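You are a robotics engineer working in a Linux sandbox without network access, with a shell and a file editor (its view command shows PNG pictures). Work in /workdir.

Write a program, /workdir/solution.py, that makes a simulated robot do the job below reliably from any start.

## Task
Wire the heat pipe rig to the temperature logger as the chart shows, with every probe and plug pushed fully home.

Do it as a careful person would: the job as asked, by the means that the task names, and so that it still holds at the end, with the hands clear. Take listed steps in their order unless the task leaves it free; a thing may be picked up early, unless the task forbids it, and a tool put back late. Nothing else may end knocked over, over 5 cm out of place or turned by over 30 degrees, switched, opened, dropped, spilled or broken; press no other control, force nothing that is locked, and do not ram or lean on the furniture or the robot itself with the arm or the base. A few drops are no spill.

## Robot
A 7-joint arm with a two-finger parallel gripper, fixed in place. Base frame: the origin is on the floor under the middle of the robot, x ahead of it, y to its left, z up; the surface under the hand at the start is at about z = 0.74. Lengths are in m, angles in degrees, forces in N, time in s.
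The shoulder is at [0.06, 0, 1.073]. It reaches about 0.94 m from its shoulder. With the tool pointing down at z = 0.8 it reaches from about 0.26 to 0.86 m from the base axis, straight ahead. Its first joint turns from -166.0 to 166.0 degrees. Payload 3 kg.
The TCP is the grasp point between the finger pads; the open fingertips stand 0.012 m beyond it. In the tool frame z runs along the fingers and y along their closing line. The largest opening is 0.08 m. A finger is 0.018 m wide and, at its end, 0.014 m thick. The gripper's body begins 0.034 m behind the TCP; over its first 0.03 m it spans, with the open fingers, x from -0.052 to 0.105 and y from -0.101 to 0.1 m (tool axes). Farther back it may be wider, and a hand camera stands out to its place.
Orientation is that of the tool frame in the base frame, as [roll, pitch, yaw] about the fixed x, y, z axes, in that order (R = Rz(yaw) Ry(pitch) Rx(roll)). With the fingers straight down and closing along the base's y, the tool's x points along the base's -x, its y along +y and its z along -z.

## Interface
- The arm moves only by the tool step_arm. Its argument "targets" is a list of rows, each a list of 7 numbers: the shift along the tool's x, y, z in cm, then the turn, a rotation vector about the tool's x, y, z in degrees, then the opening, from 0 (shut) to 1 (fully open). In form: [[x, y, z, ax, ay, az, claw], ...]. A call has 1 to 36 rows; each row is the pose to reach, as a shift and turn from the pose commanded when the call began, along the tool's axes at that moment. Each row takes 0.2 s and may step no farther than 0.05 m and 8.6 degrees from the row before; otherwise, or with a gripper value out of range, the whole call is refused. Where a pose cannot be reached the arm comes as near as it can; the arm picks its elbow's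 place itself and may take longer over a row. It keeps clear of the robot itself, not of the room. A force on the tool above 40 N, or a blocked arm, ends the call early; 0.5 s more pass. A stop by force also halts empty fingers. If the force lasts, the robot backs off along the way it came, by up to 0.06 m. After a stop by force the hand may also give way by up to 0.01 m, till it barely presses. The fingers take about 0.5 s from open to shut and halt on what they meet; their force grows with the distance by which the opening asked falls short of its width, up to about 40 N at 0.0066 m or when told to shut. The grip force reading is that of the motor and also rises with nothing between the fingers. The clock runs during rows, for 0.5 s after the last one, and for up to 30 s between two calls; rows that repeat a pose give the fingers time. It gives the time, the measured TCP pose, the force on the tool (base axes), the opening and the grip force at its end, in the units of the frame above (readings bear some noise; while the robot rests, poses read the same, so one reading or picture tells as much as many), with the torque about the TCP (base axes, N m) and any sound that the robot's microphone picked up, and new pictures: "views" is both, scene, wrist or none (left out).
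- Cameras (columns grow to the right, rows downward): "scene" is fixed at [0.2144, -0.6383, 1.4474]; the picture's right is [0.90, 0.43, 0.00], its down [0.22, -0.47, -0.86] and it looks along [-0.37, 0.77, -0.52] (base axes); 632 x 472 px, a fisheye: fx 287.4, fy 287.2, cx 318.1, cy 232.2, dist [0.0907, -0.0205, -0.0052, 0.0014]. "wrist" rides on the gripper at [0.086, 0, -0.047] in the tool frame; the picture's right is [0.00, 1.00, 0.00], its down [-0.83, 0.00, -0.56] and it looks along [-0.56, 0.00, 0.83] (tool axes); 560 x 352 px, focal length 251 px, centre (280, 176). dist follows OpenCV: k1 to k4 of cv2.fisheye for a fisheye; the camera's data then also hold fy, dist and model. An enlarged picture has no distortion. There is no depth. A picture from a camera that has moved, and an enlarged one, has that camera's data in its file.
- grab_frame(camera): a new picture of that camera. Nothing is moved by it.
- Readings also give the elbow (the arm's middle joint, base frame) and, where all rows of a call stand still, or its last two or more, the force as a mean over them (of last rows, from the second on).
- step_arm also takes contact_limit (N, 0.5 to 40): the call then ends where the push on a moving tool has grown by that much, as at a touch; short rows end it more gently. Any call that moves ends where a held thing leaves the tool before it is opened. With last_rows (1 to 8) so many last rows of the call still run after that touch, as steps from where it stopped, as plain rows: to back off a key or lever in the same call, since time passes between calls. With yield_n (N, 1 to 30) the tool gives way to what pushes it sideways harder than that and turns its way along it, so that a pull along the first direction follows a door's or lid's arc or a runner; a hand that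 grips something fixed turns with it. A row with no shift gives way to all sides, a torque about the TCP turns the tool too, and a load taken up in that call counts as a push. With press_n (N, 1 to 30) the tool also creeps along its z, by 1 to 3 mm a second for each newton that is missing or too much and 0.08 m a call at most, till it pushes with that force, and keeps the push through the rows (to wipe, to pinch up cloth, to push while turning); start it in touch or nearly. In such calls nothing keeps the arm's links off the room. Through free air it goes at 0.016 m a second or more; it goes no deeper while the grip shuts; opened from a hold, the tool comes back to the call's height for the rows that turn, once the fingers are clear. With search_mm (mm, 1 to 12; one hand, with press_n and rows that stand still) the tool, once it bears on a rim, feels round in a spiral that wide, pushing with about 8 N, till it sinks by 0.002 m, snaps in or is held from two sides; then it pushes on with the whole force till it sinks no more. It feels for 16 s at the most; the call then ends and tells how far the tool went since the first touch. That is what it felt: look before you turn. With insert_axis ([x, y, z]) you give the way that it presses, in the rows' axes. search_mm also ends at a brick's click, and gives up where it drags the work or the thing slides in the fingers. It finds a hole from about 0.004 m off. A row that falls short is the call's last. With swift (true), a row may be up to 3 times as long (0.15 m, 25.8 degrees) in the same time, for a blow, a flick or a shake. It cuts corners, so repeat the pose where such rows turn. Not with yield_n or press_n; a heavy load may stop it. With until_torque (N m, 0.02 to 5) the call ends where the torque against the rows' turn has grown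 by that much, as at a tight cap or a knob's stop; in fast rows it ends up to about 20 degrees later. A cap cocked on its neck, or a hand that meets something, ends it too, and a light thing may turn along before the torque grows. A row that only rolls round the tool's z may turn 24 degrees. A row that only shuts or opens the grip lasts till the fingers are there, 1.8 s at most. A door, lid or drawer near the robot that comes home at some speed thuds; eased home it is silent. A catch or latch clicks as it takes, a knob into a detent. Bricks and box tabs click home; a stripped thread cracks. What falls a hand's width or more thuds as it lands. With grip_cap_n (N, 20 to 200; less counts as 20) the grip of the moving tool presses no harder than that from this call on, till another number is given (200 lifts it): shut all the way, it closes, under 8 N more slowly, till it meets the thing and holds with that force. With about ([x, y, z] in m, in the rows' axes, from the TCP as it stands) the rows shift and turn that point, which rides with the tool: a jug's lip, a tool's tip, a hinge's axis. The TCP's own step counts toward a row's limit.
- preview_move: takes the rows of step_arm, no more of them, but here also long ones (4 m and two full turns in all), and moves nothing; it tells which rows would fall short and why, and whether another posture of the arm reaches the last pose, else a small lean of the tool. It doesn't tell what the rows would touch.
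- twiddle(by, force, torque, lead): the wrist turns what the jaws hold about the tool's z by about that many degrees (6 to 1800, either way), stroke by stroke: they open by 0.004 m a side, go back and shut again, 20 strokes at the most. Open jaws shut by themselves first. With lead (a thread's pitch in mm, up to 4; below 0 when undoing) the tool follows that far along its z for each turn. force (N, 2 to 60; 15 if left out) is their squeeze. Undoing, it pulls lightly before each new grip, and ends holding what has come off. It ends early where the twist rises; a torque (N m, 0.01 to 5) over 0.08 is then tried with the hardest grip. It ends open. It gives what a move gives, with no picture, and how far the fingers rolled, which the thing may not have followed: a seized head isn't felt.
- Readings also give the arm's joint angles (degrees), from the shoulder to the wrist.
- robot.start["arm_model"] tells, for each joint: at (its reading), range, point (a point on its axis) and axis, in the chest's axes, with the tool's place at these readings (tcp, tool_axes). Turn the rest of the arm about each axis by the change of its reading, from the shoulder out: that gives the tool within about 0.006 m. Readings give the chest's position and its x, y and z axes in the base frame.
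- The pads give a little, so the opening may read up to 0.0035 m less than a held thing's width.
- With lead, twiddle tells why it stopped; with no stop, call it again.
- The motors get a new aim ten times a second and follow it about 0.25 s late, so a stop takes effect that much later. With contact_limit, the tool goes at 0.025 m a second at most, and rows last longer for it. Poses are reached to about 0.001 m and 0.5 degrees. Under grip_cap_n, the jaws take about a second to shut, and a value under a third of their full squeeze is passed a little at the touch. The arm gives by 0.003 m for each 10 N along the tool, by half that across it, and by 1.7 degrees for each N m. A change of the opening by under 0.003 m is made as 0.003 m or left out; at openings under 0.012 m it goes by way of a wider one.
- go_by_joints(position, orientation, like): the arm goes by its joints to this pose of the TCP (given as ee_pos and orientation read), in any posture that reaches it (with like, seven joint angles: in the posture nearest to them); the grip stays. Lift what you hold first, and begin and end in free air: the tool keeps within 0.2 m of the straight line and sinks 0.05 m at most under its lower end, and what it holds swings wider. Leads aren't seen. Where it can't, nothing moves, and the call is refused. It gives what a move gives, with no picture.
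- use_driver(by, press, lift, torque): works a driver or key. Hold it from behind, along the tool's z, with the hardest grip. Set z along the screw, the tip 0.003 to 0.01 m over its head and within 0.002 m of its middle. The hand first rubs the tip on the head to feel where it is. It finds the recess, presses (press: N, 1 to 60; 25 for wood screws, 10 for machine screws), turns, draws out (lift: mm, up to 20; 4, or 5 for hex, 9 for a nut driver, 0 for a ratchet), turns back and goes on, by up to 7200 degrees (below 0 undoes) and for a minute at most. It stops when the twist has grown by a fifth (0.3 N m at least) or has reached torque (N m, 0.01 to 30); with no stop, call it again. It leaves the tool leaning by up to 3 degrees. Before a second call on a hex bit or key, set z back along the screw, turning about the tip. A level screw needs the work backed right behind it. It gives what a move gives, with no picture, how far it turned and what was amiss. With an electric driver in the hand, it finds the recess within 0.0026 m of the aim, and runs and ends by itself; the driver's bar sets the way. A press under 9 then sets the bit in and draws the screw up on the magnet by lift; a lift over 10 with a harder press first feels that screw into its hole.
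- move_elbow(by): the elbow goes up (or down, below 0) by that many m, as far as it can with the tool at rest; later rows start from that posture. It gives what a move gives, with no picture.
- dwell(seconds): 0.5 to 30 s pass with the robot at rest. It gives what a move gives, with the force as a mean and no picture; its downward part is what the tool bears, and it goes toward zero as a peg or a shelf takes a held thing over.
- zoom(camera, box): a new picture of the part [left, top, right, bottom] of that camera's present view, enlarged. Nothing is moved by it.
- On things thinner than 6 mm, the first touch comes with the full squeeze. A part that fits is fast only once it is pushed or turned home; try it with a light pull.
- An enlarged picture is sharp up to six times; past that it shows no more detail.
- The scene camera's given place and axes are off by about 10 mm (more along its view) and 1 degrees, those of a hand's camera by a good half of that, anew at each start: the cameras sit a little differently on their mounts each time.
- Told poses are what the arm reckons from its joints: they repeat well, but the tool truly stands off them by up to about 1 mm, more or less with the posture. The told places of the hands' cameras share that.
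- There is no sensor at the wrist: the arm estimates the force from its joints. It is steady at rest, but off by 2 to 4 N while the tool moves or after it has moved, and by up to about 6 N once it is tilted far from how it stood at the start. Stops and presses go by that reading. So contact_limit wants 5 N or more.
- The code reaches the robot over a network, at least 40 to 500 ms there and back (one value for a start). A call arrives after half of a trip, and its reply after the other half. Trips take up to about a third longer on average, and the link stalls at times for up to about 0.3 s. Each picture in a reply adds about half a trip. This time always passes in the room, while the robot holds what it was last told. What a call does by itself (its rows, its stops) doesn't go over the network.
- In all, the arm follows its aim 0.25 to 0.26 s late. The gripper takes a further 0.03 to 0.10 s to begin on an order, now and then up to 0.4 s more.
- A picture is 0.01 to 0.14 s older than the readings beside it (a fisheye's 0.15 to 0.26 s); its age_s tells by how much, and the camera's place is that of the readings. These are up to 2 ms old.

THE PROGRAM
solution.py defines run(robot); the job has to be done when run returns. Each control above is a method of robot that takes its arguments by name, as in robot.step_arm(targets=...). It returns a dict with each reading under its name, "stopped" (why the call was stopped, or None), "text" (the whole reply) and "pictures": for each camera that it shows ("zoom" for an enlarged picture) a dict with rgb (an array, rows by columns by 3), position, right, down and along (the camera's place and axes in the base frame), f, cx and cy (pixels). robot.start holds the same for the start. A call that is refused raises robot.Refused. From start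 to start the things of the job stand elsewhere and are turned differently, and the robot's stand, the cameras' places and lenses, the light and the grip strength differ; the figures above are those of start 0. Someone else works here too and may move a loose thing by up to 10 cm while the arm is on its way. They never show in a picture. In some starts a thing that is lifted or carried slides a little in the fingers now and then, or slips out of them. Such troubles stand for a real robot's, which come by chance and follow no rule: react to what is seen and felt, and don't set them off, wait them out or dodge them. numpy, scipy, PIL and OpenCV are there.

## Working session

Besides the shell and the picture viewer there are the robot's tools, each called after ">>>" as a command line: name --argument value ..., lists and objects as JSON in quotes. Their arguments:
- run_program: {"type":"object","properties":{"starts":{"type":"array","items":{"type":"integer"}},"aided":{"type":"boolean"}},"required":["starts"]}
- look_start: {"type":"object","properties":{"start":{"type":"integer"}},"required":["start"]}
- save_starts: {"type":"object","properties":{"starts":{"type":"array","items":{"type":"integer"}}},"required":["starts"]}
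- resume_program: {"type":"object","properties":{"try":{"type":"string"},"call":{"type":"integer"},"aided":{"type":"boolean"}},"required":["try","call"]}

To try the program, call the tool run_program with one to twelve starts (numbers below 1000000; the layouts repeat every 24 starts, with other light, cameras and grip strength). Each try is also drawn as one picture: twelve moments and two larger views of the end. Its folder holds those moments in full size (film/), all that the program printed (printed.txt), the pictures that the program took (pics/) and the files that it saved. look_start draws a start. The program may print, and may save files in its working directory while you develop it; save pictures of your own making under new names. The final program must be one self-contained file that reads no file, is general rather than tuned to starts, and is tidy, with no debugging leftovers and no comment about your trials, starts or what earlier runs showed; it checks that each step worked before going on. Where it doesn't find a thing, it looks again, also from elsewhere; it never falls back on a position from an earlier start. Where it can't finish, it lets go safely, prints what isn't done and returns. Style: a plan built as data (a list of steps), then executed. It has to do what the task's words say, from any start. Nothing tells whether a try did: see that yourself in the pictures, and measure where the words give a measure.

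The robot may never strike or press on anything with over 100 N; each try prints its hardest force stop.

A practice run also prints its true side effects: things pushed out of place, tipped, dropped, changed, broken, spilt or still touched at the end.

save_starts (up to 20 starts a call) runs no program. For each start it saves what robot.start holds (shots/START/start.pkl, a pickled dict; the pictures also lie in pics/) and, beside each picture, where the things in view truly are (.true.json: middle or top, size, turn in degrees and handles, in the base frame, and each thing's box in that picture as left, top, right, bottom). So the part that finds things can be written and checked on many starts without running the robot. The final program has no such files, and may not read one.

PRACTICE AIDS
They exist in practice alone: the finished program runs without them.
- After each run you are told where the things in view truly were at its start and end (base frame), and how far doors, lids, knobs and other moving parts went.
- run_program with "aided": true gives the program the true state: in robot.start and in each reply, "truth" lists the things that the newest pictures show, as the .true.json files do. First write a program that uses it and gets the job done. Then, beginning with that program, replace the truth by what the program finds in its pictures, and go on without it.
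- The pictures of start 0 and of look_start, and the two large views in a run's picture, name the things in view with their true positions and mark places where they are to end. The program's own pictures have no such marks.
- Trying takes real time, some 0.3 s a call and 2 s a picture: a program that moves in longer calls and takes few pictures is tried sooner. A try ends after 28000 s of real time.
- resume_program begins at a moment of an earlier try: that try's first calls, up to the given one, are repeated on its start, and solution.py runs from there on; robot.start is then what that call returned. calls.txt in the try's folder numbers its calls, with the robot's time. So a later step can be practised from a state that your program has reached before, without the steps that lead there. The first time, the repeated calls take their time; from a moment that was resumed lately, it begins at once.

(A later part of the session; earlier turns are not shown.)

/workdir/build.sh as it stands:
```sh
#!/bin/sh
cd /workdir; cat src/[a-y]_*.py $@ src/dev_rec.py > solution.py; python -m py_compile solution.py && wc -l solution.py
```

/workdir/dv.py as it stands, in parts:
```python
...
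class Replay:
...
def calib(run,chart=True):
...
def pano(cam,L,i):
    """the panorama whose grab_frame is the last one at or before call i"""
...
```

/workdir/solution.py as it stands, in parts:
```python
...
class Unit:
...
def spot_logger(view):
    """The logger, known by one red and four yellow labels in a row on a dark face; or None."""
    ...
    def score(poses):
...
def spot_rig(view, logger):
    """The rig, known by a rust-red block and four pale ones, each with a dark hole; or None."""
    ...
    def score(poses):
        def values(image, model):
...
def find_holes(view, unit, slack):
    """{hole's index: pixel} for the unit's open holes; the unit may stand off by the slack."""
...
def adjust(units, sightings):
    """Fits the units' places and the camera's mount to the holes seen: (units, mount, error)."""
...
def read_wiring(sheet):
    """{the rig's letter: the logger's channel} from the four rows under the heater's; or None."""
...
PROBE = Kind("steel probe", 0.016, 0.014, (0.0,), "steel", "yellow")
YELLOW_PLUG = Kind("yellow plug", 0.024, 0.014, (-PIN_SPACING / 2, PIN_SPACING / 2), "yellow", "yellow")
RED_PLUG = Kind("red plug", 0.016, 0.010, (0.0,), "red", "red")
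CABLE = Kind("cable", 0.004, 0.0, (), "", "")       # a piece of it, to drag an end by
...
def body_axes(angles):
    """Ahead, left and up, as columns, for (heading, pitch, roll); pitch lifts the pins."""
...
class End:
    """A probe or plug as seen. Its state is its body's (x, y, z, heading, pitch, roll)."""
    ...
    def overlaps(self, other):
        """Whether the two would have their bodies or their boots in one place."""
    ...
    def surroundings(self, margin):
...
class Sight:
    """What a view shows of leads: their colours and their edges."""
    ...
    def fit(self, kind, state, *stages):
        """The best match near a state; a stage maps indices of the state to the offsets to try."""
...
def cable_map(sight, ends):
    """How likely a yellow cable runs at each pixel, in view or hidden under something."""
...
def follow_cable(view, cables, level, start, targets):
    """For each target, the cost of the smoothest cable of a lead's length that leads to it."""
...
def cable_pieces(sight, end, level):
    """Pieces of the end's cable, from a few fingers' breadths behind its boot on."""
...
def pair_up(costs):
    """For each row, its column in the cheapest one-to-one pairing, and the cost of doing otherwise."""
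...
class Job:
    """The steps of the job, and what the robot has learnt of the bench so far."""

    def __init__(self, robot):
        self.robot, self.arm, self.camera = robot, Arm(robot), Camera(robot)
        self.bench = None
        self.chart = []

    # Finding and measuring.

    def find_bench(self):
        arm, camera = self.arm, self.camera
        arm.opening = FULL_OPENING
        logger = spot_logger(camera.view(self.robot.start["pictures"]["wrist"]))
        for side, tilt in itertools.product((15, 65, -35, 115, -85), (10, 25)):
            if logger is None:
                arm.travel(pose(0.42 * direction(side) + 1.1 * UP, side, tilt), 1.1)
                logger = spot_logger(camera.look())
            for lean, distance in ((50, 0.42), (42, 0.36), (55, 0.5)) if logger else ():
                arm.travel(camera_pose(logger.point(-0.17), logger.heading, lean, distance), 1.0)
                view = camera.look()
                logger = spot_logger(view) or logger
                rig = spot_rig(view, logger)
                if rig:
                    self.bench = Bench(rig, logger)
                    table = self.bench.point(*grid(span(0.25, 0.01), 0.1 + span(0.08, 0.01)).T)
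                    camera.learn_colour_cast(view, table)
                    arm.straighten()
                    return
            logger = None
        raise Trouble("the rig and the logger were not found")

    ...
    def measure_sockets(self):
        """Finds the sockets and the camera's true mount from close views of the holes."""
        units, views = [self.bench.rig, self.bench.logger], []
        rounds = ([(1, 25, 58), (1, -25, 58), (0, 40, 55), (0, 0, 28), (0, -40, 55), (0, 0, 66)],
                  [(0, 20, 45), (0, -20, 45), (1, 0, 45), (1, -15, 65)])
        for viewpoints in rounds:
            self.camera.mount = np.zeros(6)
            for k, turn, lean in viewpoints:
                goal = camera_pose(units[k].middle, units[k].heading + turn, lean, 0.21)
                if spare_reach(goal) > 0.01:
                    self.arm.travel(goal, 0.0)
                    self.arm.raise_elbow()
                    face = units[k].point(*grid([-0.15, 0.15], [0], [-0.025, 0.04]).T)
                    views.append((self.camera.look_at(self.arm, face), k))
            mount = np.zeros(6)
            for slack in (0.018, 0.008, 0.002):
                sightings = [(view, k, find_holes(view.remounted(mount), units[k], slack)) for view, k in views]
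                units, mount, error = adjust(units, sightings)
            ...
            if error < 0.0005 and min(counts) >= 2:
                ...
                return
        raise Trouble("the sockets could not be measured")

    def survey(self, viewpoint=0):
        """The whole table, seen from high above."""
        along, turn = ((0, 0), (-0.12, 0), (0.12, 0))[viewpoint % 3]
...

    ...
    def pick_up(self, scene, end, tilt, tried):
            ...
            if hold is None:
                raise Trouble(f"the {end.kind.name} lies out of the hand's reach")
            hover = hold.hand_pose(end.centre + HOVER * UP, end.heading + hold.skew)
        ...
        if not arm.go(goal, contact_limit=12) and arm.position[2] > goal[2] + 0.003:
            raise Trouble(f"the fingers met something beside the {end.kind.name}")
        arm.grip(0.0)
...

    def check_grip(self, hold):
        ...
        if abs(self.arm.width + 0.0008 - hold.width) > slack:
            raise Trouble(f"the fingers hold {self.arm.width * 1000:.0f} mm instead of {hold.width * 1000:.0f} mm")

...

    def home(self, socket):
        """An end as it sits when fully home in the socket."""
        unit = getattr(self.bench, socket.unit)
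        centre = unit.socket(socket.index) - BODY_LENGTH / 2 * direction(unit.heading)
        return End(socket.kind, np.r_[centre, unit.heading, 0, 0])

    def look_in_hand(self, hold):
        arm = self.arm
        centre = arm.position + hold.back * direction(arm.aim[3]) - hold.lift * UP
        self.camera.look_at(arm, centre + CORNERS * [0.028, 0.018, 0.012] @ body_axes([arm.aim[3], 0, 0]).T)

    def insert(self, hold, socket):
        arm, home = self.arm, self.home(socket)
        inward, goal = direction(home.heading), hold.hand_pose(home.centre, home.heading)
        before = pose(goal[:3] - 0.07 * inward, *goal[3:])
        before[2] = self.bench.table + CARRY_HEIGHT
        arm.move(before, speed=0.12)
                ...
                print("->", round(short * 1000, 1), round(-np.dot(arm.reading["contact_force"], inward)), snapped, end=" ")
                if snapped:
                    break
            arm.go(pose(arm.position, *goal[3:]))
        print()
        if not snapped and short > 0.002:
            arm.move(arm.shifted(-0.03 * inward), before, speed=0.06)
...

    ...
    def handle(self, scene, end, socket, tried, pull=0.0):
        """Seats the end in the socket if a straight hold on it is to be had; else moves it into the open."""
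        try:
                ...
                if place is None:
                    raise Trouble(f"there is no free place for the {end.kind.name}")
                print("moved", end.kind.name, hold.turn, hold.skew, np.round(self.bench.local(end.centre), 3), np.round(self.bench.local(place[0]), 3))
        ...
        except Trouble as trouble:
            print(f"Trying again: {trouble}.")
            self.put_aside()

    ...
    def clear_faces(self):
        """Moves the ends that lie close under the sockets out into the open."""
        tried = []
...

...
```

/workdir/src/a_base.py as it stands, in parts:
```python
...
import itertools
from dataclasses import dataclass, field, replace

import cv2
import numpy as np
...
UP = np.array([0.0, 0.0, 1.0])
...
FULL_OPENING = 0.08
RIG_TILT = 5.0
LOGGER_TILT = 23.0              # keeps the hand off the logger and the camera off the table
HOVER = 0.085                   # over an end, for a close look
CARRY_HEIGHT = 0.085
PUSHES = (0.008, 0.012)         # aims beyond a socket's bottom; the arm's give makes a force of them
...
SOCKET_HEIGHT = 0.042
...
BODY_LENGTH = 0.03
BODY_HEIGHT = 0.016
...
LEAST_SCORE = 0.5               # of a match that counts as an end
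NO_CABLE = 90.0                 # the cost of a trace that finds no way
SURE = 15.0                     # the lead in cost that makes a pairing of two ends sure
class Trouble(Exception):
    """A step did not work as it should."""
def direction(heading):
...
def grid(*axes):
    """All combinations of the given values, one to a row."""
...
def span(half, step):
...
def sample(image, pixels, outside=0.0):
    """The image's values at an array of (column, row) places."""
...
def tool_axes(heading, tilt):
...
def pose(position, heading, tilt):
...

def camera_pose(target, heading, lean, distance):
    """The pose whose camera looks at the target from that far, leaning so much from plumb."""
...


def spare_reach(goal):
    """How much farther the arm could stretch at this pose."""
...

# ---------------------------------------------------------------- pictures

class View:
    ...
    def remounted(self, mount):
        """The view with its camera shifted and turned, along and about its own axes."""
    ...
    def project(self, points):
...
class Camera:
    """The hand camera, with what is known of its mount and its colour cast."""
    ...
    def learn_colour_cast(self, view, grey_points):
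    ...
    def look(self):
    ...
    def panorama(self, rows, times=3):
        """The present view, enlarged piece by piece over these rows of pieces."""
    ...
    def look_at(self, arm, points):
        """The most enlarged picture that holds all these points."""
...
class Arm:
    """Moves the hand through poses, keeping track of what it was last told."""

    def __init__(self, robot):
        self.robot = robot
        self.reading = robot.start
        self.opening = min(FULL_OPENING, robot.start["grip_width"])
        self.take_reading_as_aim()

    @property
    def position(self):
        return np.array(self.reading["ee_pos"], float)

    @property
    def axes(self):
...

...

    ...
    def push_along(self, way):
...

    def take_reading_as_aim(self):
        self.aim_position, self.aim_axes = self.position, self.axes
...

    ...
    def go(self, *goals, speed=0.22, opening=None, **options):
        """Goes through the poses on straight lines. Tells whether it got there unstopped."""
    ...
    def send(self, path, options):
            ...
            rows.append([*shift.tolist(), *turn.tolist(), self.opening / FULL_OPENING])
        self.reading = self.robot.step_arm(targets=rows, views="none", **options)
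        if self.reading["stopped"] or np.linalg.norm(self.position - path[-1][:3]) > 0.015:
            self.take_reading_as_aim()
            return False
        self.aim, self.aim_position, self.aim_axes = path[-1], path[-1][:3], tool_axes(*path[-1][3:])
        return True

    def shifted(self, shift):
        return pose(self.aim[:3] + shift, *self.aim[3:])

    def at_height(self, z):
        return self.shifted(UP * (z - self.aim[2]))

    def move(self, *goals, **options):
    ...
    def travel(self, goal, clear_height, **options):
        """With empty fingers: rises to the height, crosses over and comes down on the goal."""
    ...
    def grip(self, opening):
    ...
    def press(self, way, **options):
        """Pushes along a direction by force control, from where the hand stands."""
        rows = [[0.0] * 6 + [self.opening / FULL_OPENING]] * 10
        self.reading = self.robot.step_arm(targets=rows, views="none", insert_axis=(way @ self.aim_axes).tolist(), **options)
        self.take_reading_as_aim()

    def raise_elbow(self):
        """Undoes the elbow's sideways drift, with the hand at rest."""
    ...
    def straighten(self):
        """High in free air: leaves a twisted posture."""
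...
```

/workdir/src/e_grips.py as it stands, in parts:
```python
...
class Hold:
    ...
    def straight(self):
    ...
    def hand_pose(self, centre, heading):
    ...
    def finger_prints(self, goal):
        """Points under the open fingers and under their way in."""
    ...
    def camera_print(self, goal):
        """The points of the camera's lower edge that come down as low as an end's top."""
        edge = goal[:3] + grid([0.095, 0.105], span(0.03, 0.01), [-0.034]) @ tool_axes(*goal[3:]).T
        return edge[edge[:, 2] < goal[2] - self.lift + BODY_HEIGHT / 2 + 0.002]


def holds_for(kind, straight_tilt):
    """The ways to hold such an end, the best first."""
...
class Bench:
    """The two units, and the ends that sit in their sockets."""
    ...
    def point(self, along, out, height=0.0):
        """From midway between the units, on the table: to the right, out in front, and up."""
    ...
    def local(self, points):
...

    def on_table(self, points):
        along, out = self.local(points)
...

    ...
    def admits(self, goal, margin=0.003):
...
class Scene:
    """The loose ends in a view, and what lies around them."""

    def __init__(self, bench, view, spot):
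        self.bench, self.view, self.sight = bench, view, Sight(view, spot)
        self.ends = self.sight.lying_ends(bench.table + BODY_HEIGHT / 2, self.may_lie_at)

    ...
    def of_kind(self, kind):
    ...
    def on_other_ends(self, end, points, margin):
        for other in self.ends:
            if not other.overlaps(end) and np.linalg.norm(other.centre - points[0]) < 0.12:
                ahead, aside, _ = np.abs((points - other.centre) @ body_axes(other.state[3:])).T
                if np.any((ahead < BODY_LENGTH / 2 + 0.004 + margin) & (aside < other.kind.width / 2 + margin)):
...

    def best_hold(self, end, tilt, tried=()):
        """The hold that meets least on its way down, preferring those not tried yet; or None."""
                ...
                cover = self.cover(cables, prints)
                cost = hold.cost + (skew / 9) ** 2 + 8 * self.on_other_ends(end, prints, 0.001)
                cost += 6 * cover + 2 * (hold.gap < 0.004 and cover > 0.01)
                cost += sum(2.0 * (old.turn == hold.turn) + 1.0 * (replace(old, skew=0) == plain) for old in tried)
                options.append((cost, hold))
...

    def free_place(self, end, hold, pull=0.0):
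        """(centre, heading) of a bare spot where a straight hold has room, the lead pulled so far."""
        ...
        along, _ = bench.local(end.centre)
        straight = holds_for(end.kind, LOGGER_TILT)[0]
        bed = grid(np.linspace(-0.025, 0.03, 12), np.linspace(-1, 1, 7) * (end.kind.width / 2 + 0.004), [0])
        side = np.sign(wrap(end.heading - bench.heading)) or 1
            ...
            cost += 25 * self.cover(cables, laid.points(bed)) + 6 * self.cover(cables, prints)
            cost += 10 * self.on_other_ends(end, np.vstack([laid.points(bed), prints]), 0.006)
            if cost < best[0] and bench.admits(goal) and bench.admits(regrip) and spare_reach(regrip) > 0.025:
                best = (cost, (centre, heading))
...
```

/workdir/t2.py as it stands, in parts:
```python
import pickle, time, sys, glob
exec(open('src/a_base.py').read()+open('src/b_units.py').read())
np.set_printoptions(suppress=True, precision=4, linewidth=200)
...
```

```bash
cd /workdir && python - <<'E'
def sub(f,a,b,n=1):
    s=open(f).read(); assert s.count(a)>=1,(f,a); open(f,'w').write(s.replace(a,b) if n==0 else s.replace(a,b,n))
f='src/a_base.py'
sub(f,'''        if self.reading["stopped"] or np.linalg.norm(self.position - path[-1][:3]) > 0.015:
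            self.take_reading_as_aim()
            return False
        self.aim, self.aim_position, self.aim_axes = path[-1], path[-1][:3], tool_axes(*path[-1][3:])
        return True
''','''        self.aim, self.aim_position, self.aim_axes = path[-1], path[-1][:3], tool_axes(*path[-1][3:])
        miss = np.linalg.norm(self.position - self.aim_position)
        twist = np.degrees(Rotation.from_matrix(self.axes.T @ self.aim_axes).magnitude())
        unloaded = np.linalg.norm(self.reading["contact_force"]) < 8
        if self.reading["stopped"] or "out of reach" in self.reading["text"] or unloaded and (miss > 0.0018 or twist > 1.2):
            self.take_reading_as_aim()
        return not self.reading["stopped"] and miss < 0.015
''')
sub(f,'''LOGGER_TILT = 23.0              # keeps the hand off the logger and the camera off the table
''','''LOGGER_TILT = 23.0              # keeps the hand off the logger
MOST_TILT = 33.0                # keeps the camera off the table
''')
f='src/e_grips.py'
sub(f,'''        """The points of the camera's lower edge that come down as low as an end's top."""
        edge = goal[:3] + grid([0.095, 0.105], span(0.03, 0.01), [-0.034]) @ tool_axes(*goal[3:]).T
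        return edge[edge[:, 2] < goal[2] - self.lift + BODY_HEIGHT / 2 + 0.002]
''','''        """The points of the camera's underside that come down as low as an end's top."""
        underside = np.vstack([grid([x], span(0.03, 0.01), [z]) for x, z in ((0.07, -0.034), (0.085, -0.042), (0.1, -0.05))])
        points = goal[:3] + underside @ tool_axes(*goal[3:]).T
        return points[points[:, 2] < goal[2] - self.lift + BODY_HEIGHT / 2 + 0.002]
''')
sub(f,'''    def __init__(self, bench, view, spot):
        self.bench, self.view, self.sight = bench, view, Sight(view, spot)
''','''    def __init__(self, bench, sight):
        self.bench, self.view, self.sight = bench, sight.view, sight
''')
sub(f,'''            if not other.overlaps(end) and np.linalg.norm(other.centre - points[0]) < 0.12:
''','''            if not other.overlaps(end) and np.any(np.linalg.norm(other.centre - points, axis=1) < 0.04):
''')
sub(f,'''                cost = hold.cost + (skew / 9) ** 2 + 8 * self.on_other_ends(end, prints, 0.001)
''','''                cost = hold.cost + (skew / 9) ** 2
                cost += 8 * self.on_other_ends(end, np.vstack([prints, hold.camera_print(goal)]), 0.001)
''')
sub(f,'''    def free_place(self, end, hold, pull=0.0):''','''    def free_place(self, end, hold, tilt, pull=0.0):''')
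sub(f,'''holds_for(end.kind, LOGGER_TILT)[0]
        bed''','''holds_for(end.kind, tilt)[0]
        bed''')
sub(f,'''            cost += 10 * self.on_other_ends(end, np.vstack([laid.points(bed), prints]), 0.006)
''','''            taken = np.vstack([laid.points(bed), prints, straight.camera_print(regrip), hold.camera_print(goal)])
            cost += 10 * self.on_other_ends(end, taken, 0.006)
''')
sub(f,'''    def on_table(self, points):''','''    def home(self, socket):
        """An end as it sits when fully home in the socket."""
        unit = getattr(self, socket.unit)
        centre = unit.socket(socket.index) - BODY_LENGTH / 2 * direction(unit.heading)
        return End(socket.kind, np.r_[centre, unit.heading, 0, 0], 1.0)

    def tilt_for(self, socket):
        """The least lean of the hand that lets the arm push an end home there."""
        home = self.home(socket)
        deepest = home.centre + max(PUSHES) * direction(home.heading)
        for tilt in np.arange(RIG_TILT if socket.unit == "rig" else LOGGER_TILT, MOST_TILT, 2):
            if spare_reach(holds_for(socket.kind, tilt)[0].hand_pose(deepest, home.heading)) > 0.002:
                return tilt
        return MOST_TILT

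    def on_table(self, points):''')
E
cat > src/f_job.py <<'E'


# ---------------------------------------------------------------- the job

@dataclass(frozen=True)
class Socket:
    label: str
    unit: str
    index: int
    kind: Kind


HEATER, SUPPLY = Socket("HEATER", "rig", 0, RED_PLUG), Socket("SUPPLY", "logger", 0, RED_PLUG)
POINTS = {letter: Socket(letter, "rig", index + 1, PROBE) for index, letter in enumerate("ABCD")}
CHANNELS = {digit: Socket(f"CH {digit}", "logger", int(digit), YELLOW_PLUG) for digit in "1234"}


class Job:
    """The steps of the job, and what the robot has learnt of the bench so far."""

    def __init__(self, robot):
        self.robot, self.arm, self.camera = robot, Arm(robot), Camera(robot)
        self.bench = None
        self.chart = {}         # the logger's socket for each of the rig's
        self.known_leads = []   # where probes and plugs lie that are sure to share a cable

    # Finding and measuring.

    def find_bench(self):
        arm, camera = self.arm, self.camera
        arm.opening = FULL_OPENING
        logger = spot_logger(camera.view(self.robot.start["pictures"]["wrist"]))
        for side, tilt in itertools.product((15, 65, -35, 115, -85), (10, 25)):
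            if logger is None:
                arm.travel(pose(0.42 * direction(side) + 1.1 * UP, side, tilt), 1.1)
                logger = spot_logger(camera.look())
            for lean, distance in ((50, 0.42), (42, 0.36), (55, 0.5)) if logger else ():
                arm.travel(camera_pose(logger.point(-0.17), logger.heading, lean, distance), 1.0)
                view = camera.look()
                logger = spot_logger(view) or logger
                rig = spot_rig(view, logger)
                if rig:
                    self.bench = Bench(rig, logger)
                    table = self.bench.point(*grid(span(0.25, 0.01), 0.1 + span(0.08, 0.01)).T)
                    camera.learn_colour_cast(view, table)
                    arm.straighten()
                    return
            logger = None
        raise Trouble("the rig and the logger were not found")

    def read_chart(self):
        """The chart stands behind the units; its red line joins the only two red sockets."""
        bench = self.bench
        plane = bench.point(span(0.3, 0.0008)[None], -0.15, np.arange(0.38, 0.05, -0.0008)[:, None])
        for along, lean, distance in ((0, 70, 0.52), (0, 64, 0.45), (-0.1, 72, 0.55), (0.1, 72, 0.55)):
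            self.arm.travel(camera_pose(bench.point(along - 0.03, -0.17, 0.18), bench.heading, lean, distance), 1.0)
            corners = bench.point(*grid([along - 0.28, along + 0.22], [-0.1, -0.24], [0.08, 0.34]).T)
            view = self.camera.look_at(self.arm, corners)
            wiring = read_wiring(sample(view.rgb, view.project(plane)))
            if wiring:
                self.chart = {HEATER: SUPPLY} | {POINTS[letter]: CHANNELS[digit] for letter, digit in wiring.items()}
                print("The chart reads:", ", ".join(f"{a.label} to {b.label}" for a, b in self.chart.items()))
                return
        raise Trouble("the chart could not be read")

    def measure_sockets(self):
        """Finds the sockets and the camera's true mount from close views of the holes."""
        units, views = [self.bench.rig, self.bench.logger], []
        rounds = ([(1, 25, 58), (1, -25, 58), (0, 40, 55), (0, 0, 28), (0, -40, 55), (0, 0, 66)],
                  [(0, 20, 45), (0, -20, 45), (1, 0, 45), (1, -15, 65)])
        for viewpoints in rounds:
            self.camera.mount = np.zeros(6)
            for k, turn, lean in viewpoints:
                goal = camera_pose(units[k].middle, units[k].heading + turn, lean, 0.21)
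                if spare_reach(goal) > 0.01:
                    self.arm.travel(goal, 0.0)
                    self.arm.raise_elbow()
                    face = units[k].point(*grid([-0.15, 0.15], [0], [-0.025, 0.04]).T)
                    views.append((self.camera.look_at(self.arm, face), k))
            mount = np.zeros(6)
            for slack in (0.018, 0.008, 0.002):
                sightings = [(view, k, find_holes(view.remounted(mount), units[k], slack)) for view, k in views]
                units, mount, error = adjust(units, sightings)
            counts = [sum(len(found) >= 4 for _, k, found in sightings if k == unit) for unit in (0, 1)]
            if error < 0.0005 and min(counts) >= 2:
                self.bench, self.camera.mount = Bench(*units), mount
                return
        raise Trouble("the sockets could not be measured")

    def survey(self, viewpoint=0):
        """The whole table, seen from high above."""
        bench = self.bench
        spot = bench.point((-0.02, -0.14, 0.1)[viewpoint % 3], 0.08)
        self.arm.travel(camera_pose(spot, bench.heading, 18, 0.56), bench.table + 0.15, opening=FULL_OPENING)
        self.arm.straighten()
        return Scene(bench, Sight(self.camera.panorama(rows=(0, 1)), bench.point(0, 0.15)))

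    # Taking and leaving one end.

    def look_closely(self, end, hold):
        """From over the end: the scene around it, and the end as it shows there."""
        self.arm.travel(hold.hand_pose(end.centre + HOVER * UP, end.heading + hold.skew),
                        self.bench.table + 0.15, opening=FULL_OPENING)
        self.arm.raise_elbow()
        view = self.camera.look_at(self.arm, end.surroundings(0.045))
        scene, lenient = Scene(self.bench, Sight(view, end.centre)), Sight(view, end.centre, least_colour=0.3)
        guesses = [end] + [other for other in scene.of_kind(end.kind)
                           if 0.004 < np.linalg.norm(other.centre - end.centre) < 0.015]
        return scene, max(map(lenient.refit, guesses), key=lambda fit: fit.score)

    def pick_up(self, scene, end, tilt, tried):
        """Takes the end after a last close look at it, and gives the hold."""
        hold = scene.best_hold(end, tilt, tried)
        for _ in range(3):
            planned = hold
            scene, end = self.look_closely(end, planned)
            hold = scene.best_hold(end, tilt, tried)
            if end.score < LEAST_SCORE or hold is None:
                tried.append(planned)
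                raise Trouble(f"the {end.kind.name} is not where it was seen")
            if hold.turn == planned.turn:
                break
        tried.append(hold)
        self.close_on(hold, end)
        if end.kind is YELLOW_PLUG and hold.width == end.kind.width and abs(self.arm.width - BODY_HEIGHT) < 0.002:
            self.topple()
            raise Trouble("the yellow plug stood on its narrow side")
        self.check_grip(hold)
        self.arm.move(self.arm.at_height(self.bench.table + CARRY_HEIGHT), speed=0.1)
        self.check_grip(hold)
        return hold

    def close_on(self, hold, end):
        """Comes down round the end, by feel at the last, and shuts the fingers."""
        arm, goal = self.arm, hold.hand_pose(end.centre, end.heading + hold.skew)
        arm.move(raised(goal, 0.05), raised(goal, 0.022), opening=hold.opening, speed=0.12)
        if not arm.go(goal, contact_limit=12, speed=0.013) and arm.position[2] > goal[2] + 0.003:
            raise Trouble(f"the fingers met something beside the {end.kind.name}")
        arm.grip(0.0)

    def check_grip(self, hold):
        slack = 0.002 if hold.straight else 0.006
        if abs(self.arm.width + 0.0008 - hold.width) > slack:
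            raise Trouble(f"the fingers hold {self.arm.width * 1000:.0f} mm instead of {hold.width * 1000:.0f} mm")

    def topple(self):
        """Lays flat what stands between the fingers, by a sideways push against its top."""
        arm = self.arm
        aside = direction(arm.aim[3] + 90)
        aside *= -np.sign(aside @ direction(self.bench.heading)) or 1
        arm.grip(arm.width + 0.02)
        arm.move(arm.at_height(self.bench.table + 0.032), speed=0.05)
        arm.go(arm.shifted(0.032 * aside), contact_limit=12)

    def lay_down(self, goal):
        arm = self.arm
        arm.move(raised(goal, arm.aim[2] - goal[2]), raised(goal, 0.012), speed=0.12)
        arm.go(raised(goal, 0.001), contact_limit=10, speed=0.013)
        self.let_go()

    def let_go(self):
        self.arm.grip(min(self.arm.width + 0.009, FULL_OPENING))
        self.arm.go(raised(self.arm.aim, 0.06), speed=0.12)

    def put_aside(self):
        """After a mishap: lays down whatever the fingers hold in the open, and rises."""
        arm, bench = self.arm, self.bench
        if arm.opening == 0 and arm.width > 0.003 and arm.position[2] > bench.table + 0.03:
            along, out = bench.local(arm.position)
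            goal = pose(bench.point(along, max(out, 0.16), 0.03), *arm.aim[3:])
            arm.go(raised(goal, arm.aim[2] - goal[2]), goal, speed=0.1)
            arm.go(arm.at_height(bench.table + 0.017), contact_limit=10, speed=0.013)
        if arm.position[2] < bench.table + 0.15:
            self.let_go()

    def drag_out(self, scene, end):
        """Draws an end that the hand can't get at into the open, by its cable."""
        arm, bench = self.arm, self.bench
        for piece in cable_pieces(scene.sight, end, bench.table + 0.003):
            for hold in holds_for(CABLE, RIG_TILT):
                goal = hold.hand_pose(piece.centre, piece.heading)
                if bench.admits(goal) and not scene.on_other_ends(piece, hold.finger_prints(goal), 0.002):
                    arm.travel(raised(goal, HOVER), bench.table + 0.15)
                    self.close_on(hold, piece)
                    along, _ = bench.local(piece.centre)
                    way = bench.point(0.7 * along, 0.2, goal[2] - bench.table) - goal[:3]
                    arm.move(raised(arm.aim, 0.015), speed=0.05)
                    self.lay_down(pose(goal[:3] + way * min(1, 0.09 / np.linalg.norm(way)), *goal[3:]))
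                    return
        raise Trouble(f"the {end.kind.name} lies out of the hand's reach")

    # Plugging in.

    def insert(self, hold, socket):
        """Brings the held end to the socket, feels for the holes and pushes it home."""
        arm, home = self.arm, self.bench.home(socket)
        inward, pin = direction(home.heading), socket.kind.pin

        def standing_off(gap, height=0.0):
            return hold.hand_pose(home.centre - gap * inward + height * UP, home.heading)

        waiting = standing_off(0.07, CARRY_HEIGHT - SOCKET_HEIGHT - hold.lift)
        arm.move(waiting, speed=0.12)
        arm.raise_elbow()
        arm.move(standing_off(pin + 0.025, 0.008), standing_off(pin + 0.006), speed=0.06)
        self.check_grip(hold)
        arm.press(inward, press_n=20, search_mm=5)
        snapped = arm.heard_snap
        print(socket.label, "miss", np.round((standing_off(0)[:3] - arm.position) @ body_axes(home.state[3:]) * 1000, 1), hold.tilt, snapped, end=" ")  # DEBUG
        if snapped or self.gap_left(hold, socket) < pin - 0.003:
            snapped |= self.push(hold, socket)
        if not snapped and self.gap_left(hold, socket) < pin - 0.006:
            hold = self.grip_anew(socket, self.gap_left(hold, socket))
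            snapped = self.push(hold, socket)
        print()  # DEBUG
        if not snapped:
            if arm.width > 0.003:
                arm.move(arm.shifted(-0.03 * inward), waiting, speed=0.04)
            raise Trouble(f"the {socket.kind.name} did not go home in {socket.label}")
        self.bench.seated[socket] = home
        self.let_go()

    def gap_left(self, hold, socket):
        home = self.bench.home(socket)
        return float((hold.hand_pose(home.centre, home.heading)[:3] - self.arm.position) @ direction(home.heading))

    def push(self, hold, socket):
        """Pushes the held end straight in, a second time harder. Tells whether it snapped home."""
        arm, heading = self.arm, self.bench.home(socket).heading
        inward, snapped = direction(heading), False
        bottom = arm.position + max(self.gap_left(hold, socket), 0) * inward
        for beyond in PUSHES:
            arm.go(pose(bottom + beyond * inward, heading, hold.tilt), speed=0.008)
            snapped = arm.heard_snap
            print("->", round(self.gap_left(hold, socket) * 1000, 1), round(arm.push_along(inward)), snapped, end=" ")  # DEBUG
            if snapped or self.gap_left(hold, socket) < 0.002 and arm.push_along(inward) > 22 and False:
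                break
        arm.go(pose(arm.position, heading, hold.tilt))
        return snapped or arm.heard_snap

    def grip_anew(self, socket, gap):
        """Takes a fresh, square hold on an end that sticks in the socket and stands out so far."""
        arm, home = self.arm, self.bench.home(socket)
        hold = replace(holds_for(socket.kind, self.bench.tilt_for(socket))[0], play=0.008)
        arm.grip(hold.opening)
        arm.move(hold.hand_pose(home.centre - max(gap, 0) * direction(home.heading), home.heading), speed=0.02)
        arm.grip(0.0)
        return hold

    def handle(self, scene, end, tried, socket=None, pull=0.0):
        """Seats the end in the socket if a straight hold on it is to be had; else moves it into the open."""
        arm, bench = self.arm, self.bench
        tilt = bench.tilt_for(socket) if socket else RIG_TILT if end.kind is PROBE else LOGGER_TILT
        try:
            if scene.best_hold(end, tilt) is None or len(tried) % 5 == 4:
                tried.append(holds_for(end.kind, tilt)[0])
                self.drag_out(scene, end)
                print("dragged", end.kind.name)  # DEBUG
                return
            hold = self.pick_up(scene, end, tilt, tried)
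            if socket and hold.straight and not pull:
                self.insert(hold, socket)
            else:
                place = scene.free_place(end, hold, tilt, pull) or scene.free_place(end, hold, tilt)
                if place is None:
                    raise Trouble(f"there is no free place for the {end.kind.name}")
                print("moved", end.kind.name, hold.turn, hold.skew, pull, np.round(bench.local(end.centre), 3), np.round(bench.local(place[0]), 3))  # DEBUG
                self.lay_down(hold.hand_pose(*place))
            tried.clear()
        except Trouble as trouble:
            print(f"Trying again: {trouble}.")
            self.put_aside()
        for lead in self.known_leads:
            lead[np.linalg.norm(lead - end.centre[:2], axis=1) < 0.002] = arm.position[:2]

    # Whole leads.

    def clear_faces(self):
        """Moves the ends that lie close under the sockets out into the open."""
        bench, tried = self.bench, []
        for _ in range(10):
            scene = self.survey()
            places = {end: bench.local(end.centre) for end in scene.ends if end.score > LEAST_SCORE + 0.08}
            close = [end for end, (along, out) in places.items() if out < 0.09 and abs(along) < 0.36]
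            if not close or len(tried) > 4:
                return
            self.handle(scene, max(close, key=lambda end: places[end][1]), tried)

    def yellow_leads(self, scene):
        """(probe, plug, certainty) for the yellow leads that are not yet wired at both ends."""
        seated = self.bench.seated
        waiting = [seated.get(a) or seated.get(b) for a, b in self.chart.items() if (a in seated) != (b in seated)]
        probes, plugs = ([end for end in scene.ends + waiting if end.kind is kind] for kind in (PROBE, YELLOW_PLUG))
        if not probes or not plugs:
            return []
        cables = cable_map(scene.sight, scene.ends)
        costs = np.array([follow_cable(scene.view, cables, self.bench.table + 0.003, probe, plugs) for probe in probes])
        print("   costs", np.round(costs).astype(int).tolist(), end=" ")  # DEBUG
        for lead in self.known_leads:
            stayed = [np.array([np.linalg.norm(end.centre[:2] - place) < 0.018 for end in ends])
                      for ends, place in zip((probes, plugs), lead)]
            costs -= 25 * np.outer(*stayed)
        unpaired = [[NO_CABLE + 100 * (probe.score - LEAST_SCORE - 0.1)] * len(probes) for probe in probes]
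        columns, margins = pair_up(np.c_[costs, unpaired])
        print(np.round(margins))  # DEBUG
        leads = [(probe, plugs[column], margin) for probe, column, margin in zip(probes, columns, margins)
                 if column < len(plugs)]
        self.known_leads = [np.array([probe.centre[:2], plug.centre[:2]]) for probe, plug, margin in leads
                            if margin > SURE]
        return leads

    def leads_for(self, scene, sockets):
        """(rig end, logger end, certainty) of the leads that could join the two sockets, nearest first."""
        bench = self.bench
        seated = [bench.seated.get(socket) for socket in sockets]
        if sockets[0].kind is PROBE:
            leads = self.yellow_leads(scene)
        else:
            loose = sorted(scene.of_kind(RED_PLUG)[:seated.count(None)], key=lambda end: bench.local(end.centre)[0])
            complete = len(loose) == seated.count(None)
            leads = [(*(end or loose.pop(0) for end in seated), np.inf)] if complete else []
        fitting = [lead for lead in leads
                   if all(end is due if due else end in scene.ends for end, due in zip(lead, seated))]
        return sorted(fitting, key=lambda lead: sum(bench.local(end.centre)[1] for end in lead[:2]))

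    def connect(self, rig_socket):
        """Puts one lead between this socket and the one that the chart names for it."""
        sockets, seated = (rig_socket, self.chart[rig_socket]), self.bench.seated
        tried, viewpoint, doubts = [], 0, 0
        for _ in range(18):
            if all(socket in seated for socket in sockets):
                return
            scene = self.survey(viewpoint)
            leads = self.leads_for(scene, sockets)
            if not leads:
                viewpoint += 1
                continue
            *ends, certainty = leads[len(tried) // 6 % len(leads)]
            side = int(rig_socket in seated)
            partner = holds_for(ends[1].kind, LOGGER_TILT)[0].hand_pose(ends[1].centre, ends[1].heading)
            far = side == 0 and spare_reach(partner) < 0.03
            doubtful = certainty < SURE
            pull = 0.05 if (far or doubtful) and doubts < 4 else 0.0
            doubts += pull > 0
            self.handle(scene, ends[side], tried, sockets[side], pull)
        if not all(socket in seated for socket in sockets):
            raise Trouble(f"{sockets[0].label} is not wired to {sockets[1].label}")

    # The last check.

    def doubtful_ends(self):
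        """{socket: gap} for the ends that are not seen to sit fully home."""
        bench, doubtful = self.bench, {}
        for unit in (bench.rig, bench.logger):
            self.arm.travel(camera_pose(unit.point(0, 0.02), unit.heading, 35, 0.28), bench.table + 0.15,
                            opening=FULL_OPENING)
            for socket, home in bench.seated.items():
                if socket.unit == unit.name:
                    sight = Sight(self.camera.look_at(self.arm, home.surroundings(0.035)), home.centre, 0.3)
                    gaps = np.arange(-0.001, socket.kind.pin, 0.0003)
                    states = home.state - np.c_[gaps[:, None] * direction(home.heading), np.zeros((len(gaps), 3))]
                    scores = sight.score(socket.kind, states)
                    print(f"{socket.label}:{gaps[np.argmax(scores)] * 1000:.1f}/{scores.max():.2f}", end=" ")  # DEBUG
                    if gaps[np.argmax(scores)] > 0.002 or scores.max() < 0.35:
                        doubtful[socket] = gaps[np.argmax(scores)]
        print()  # DEBUG
        return doubtful

    def press_again(self, socket, gap):
        """Feels for the end in the socket and pushes it home. Tells whether it was there."""
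        arm, home = self.arm, self.bench.home(socket)
        hold = replace(holds_for(socket.kind, self.bench.tilt_for(socket))[0], play=0.009)
        end = replace(home, state=home.state - np.r_[gap * direction(home.heading), 0, 0, 0])
        arm.travel(raised(hold.hand_pose(end.centre, end.heading), HOVER), self.bench.table + 0.15)
        try:
            self.close_on(hold, end)
            there = arm.width > hold.width / 2
            if there:
                self.push(hold, socket)
        finally:
            self.let_go()
        return there

    def check_wiring(self):
        """Looks at every end, presses those that seem to stand out, and wires anew what is missing."""
        pressed = set()
        for _ in range(3):
            doubtful = {socket: gap for socket, gap in self.doubtful_ends().items() if socket not in pressed}
            for socket, gap in doubtful.items():
                if self.press_again(socket, gap):
                    pressed.add(socket)
                else:
                    del self.bench.seated[socket]
            if not doubtful and not self.unwired():
                return
            for rig_socket in self.unwired():
                self.connect(rig_socket)

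    def unwired(self):
        return [a for a, b in self.chart.items() if a not in self.bench.seated or b not in self.bench.seated]

    def withdraw(self):
        """Leaves the hand empty and high over the table."""
        if self.bench:
            self.put_aside()
            self.arm.travel(pose(self.bench.point(0, 0.2, 0.35), self.bench.heading, 0), self.bench.table + 0.15)


@dataclass(frozen=True)
class Step:
    what: str
    action: Callable
    arguments: tuple = ()
    vital: bool = False         # whether the later steps depend on it


PLAN = [Step("find the rig and the logger", Job.find_bench, vital=True),
        Step("read the chart", Job.read_chart, vital=True),
        Step("measure the sockets", Job.measure_sockets, vital=True),
        Step("clear the table under the sockets", Job.clear_faces),
        *(Step(f"wire {socket.label}", Job.connect, (socket,)) for socket in (HEATER, *POINTS.values())),
        Step("check the wiring", Job.check_wiring),
        Step("take the hand away", Job.withdraw)]


def run(robot):
    job = Job(robot)
    for step in PLAN:
        try:
            step.action(job, *step.arguments)
        except (Trouble, robot.Refused) as trouble:
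            print(f"Could not {step.what}: {trouble}.")
            if step.vital:
                print("Not done: no lead is wired.")
                return
            job.put_aside()
    missing = [f"{socket.label} to {job.chart[socket].label}" for socket in job.unwired()]
    print(f"Not done: {', '.join(missing)}." if missing else "All five leads are wired, with every end home.")
E
python - <<'E'
def sub(f,a,b,n=1):
    s=open(f).read(); assert s.count(a)>=1,(f,a); open(f,'w').write(s.replace(a,b) if n==0 else s.replace(a,b,n))
f='/workdir/src/a_base.py'
sub(f,'''from dataclasses import dataclass, field, replace
''','''from dataclasses import dataclass, field, replace
from typing import Callable
''')
sub(f,'''def camera_pose(target''','''def raised(goal, height):
    return pose(goal[:3] + height * UP, *goal[3:])


def camera_pose(target''')
f='/workdir/src/f_job.py'
sub(f,'''            snapped |= self.push(hold, socket)
        if not snapped and self''','''            snapped = self.push(hold, socket, snapped)
        if not snapped and self''')
sub(f,'''    def push(self, hold, socket):
        """Pushes the held end straight in, a second time harder. Tells whether it snapped home."""
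        arm, heading = self.arm, self.bench.home(socket).heading
        inward, snapped = direction(heading), False
''','''    def push(self, hold, socket, snapped=False):
        """Pushes the held end straight in, and harder if it has not snapped home. Tells whether it has."""
        arm, heading = self.arm, self.bench.home(socket).heading
        inward = direction(heading)
''')
sub(f,'''            snapped = arm.heard_snap
            print("->"''','''            snapped |= arm.heard_snap
            print("->"''')
sub(f," or self.gap_left(hold, socket) < 0.002 and arm.push_along(inward) > 22 and False","")
E
./build.sh && python -m pyflakes solution.py | head
```

```text
1535 solution.py
python3.13: No module named pyflakes
```

```bash
cd /workdir && cat > ed.py <<'E'
def sub(f,a,b,n=1):
    f='/workdir/src/'+f if '/' not in f else f
    s=open(f).read(); assert s.count(a)>=1,(f,a); open(f,'w').write(s.replace(a,b) if n==0 else s.replace(a,b,n))
E
python - <<'E'
from ed import sub
f='a_base.py'
sub(f,'''    @property
    def heard_snap(self):
        return "snap" in str(self.reading.get("heard"))

''','')
sub(f,'''        self.reading = robot.start
''','''        self.reading = robot.start
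        self.heard_snap = False
''')
sub(f,'''    def take_reading_as_aim(self):''','''    def step(self, rows, **options):
        self.reading = self.robot.step_arm(targets=rows, views="none", **options)
        self.heard_snap |= "snap" in str(self.reading.get("heard"))

    def take_reading_as_aim(self):''')
sub(f,'''        self.reading = self.robot.step_arm(targets=rows, views="none", **options)
        self.aim, self''','''        self.step(rows, **options)
        self.aim, self''')
sub(f,'''        self.reading = self.robot.step_arm(targets=rows, views="none", insert_axis=(way @ self.aim_axes).tolist(), **options)
''','''        self.step(rows, insert_axis=(way @ self.aim_axes).tolist(), **options)
''')
f='f_job.py'
sub(f,'''        arm.press(inward, press_n=20, search_mm=5)
        snapped = arm.heard_snap
''','''        arm.heard_snap = False
        arm.press(inward, press_n=20, search_mm=5)
''')
sub(f,'hold.tilt, snapped, end=" ")','hold.tilt, arm.heard_snap, end=" ")')
sub(f,'''        if snapped or self.gap_left(hold, socket) < pin - 0.003:
            snapped = self.push(hold, socket, snapped)
        if not snapped and self.gap_left(hold, socket) < pin - 0.006:
            hold = self.grip_anew(socket, self.gap_left(hold, socket))
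            snapped = self.push(hold, socket)
        print()  # DEBUG
        if not snapped:
''','''        if arm.heard_snap or self.gap_left(hold, socket) < pin - 0.003:
            self.push(hold, socket)
        if not arm.heard_snap and self.gap_left(hold, socket) < pin - 0.006:
            self.push(self.grip_anew(socket, self.gap_left(hold, socket)), socket)
        print()  # DEBUG
        if not arm.heard_snap:
''')
sub(f,'''    def push(self, hold, socket, snapped=False):
        """Pushes the held end straight in, and harder if it has not snapped home. Tells whether it has."""''','''    def push(self, hold, socket):
        """Pushes the held end straight in, and harder if it has not snapped home."""''')
sub(f,'''            snapped |= arm.heard_snap
''','')
sub(f,'round(arm.push_along(inward)), snapped, end','round(arm.push_along(inward)), arm.heard_snap, end')
sub(f,'''            if snapped:
                break
        arm.go(pose(arm.position, heading, hold.tilt))
        return snapped or arm.heard_snap
''','''            if arm.heard_snap:
                break
        arm.go(pose(arm.position, heading, hold.tilt))
''')
E
./build.sh && sed -i 's/S=Scene(b,v,b.point(0,0.15))/S=Scene(b,Sight(v,b.point(0,0.15)))/' t*.py; python - <<'E' 2>&1 | tail -20 | cut -c1-200
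import sys; sys.path.insert(0,'/workdir')
from dv import *
L,rig,logger,cam,P=calib('runs/012_start3'); b=Bench(rig,logger)
print([b.tilt_for(s) for s in [HEATER,SUPPLY,*POINTS.values(),*CHANNELS.values()]])
job=Job(Replay(L)); job.bench=b; job.chart={HEATER:SUPPLY}|{POINTS[a]:CHANNELS[d] for a,d in zip('ABCD','2143')}
v,T=pano(cam,L,60); S=Scene(b,Sight(v,b.point(0,0.15)))
for k in (HEATER,POINTS['A'],POINTS['A']):
    print([(np.round(l[0].centre,2),np.round(l[1].centre,2),l[2]) for l in job.leads_for(S,(k,job.chart[k]))][:1])
e=S.ends[0]; h=S.best_hold(e,31); print(h, S.free_place(e,h,31), len(cable_pieces(S.sight,e,b.table+0.003)))
E
```

```text
1533 solution.py
[np.float64(5.0), np.float64(23.0), np.float64(5.0), np.float64(5.0), np.float64(5.0), np.float64(5.0), np.float64(23.0), np.float64(23.0), np.float64(23.0), np.float64(31.0)]
[(array([0.47, 0.34, 0.75]), array([ 0.82, -0.04,  0.75]), inf)]
   costs [[16, 10, 7, 90], [90, 90, 90, 3], [4, 90, 8, 90], [12, 15, 5, 90]] [  6. 102.  10.   6.]
[(array([0.34, 0.39, 0.75]), array([0.76, 0.08, 0.75]), np.float64(6.433656642796517))]
   costs [[16, 10, 7, 90], [90, 90, 90, 3], [4, 90, 8, 90], [12, 15, 5, 90]] [  6. 127.  10.   6.]
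[(array([0.34, 0.39, 0.75]), array([0.76, 0.08, 0.75]), np.float64(6.433656642796516))]
Hold(turn=0, tilt=31, back=0.006739130434782609, lift=np.float64(0.012121350282615836), gap=0.0052, width=0.024, play=0.013, cost=0.3, skew=np.int64(0)) (array([0.69593942, 0.07695147, 0.74789224]), n
```

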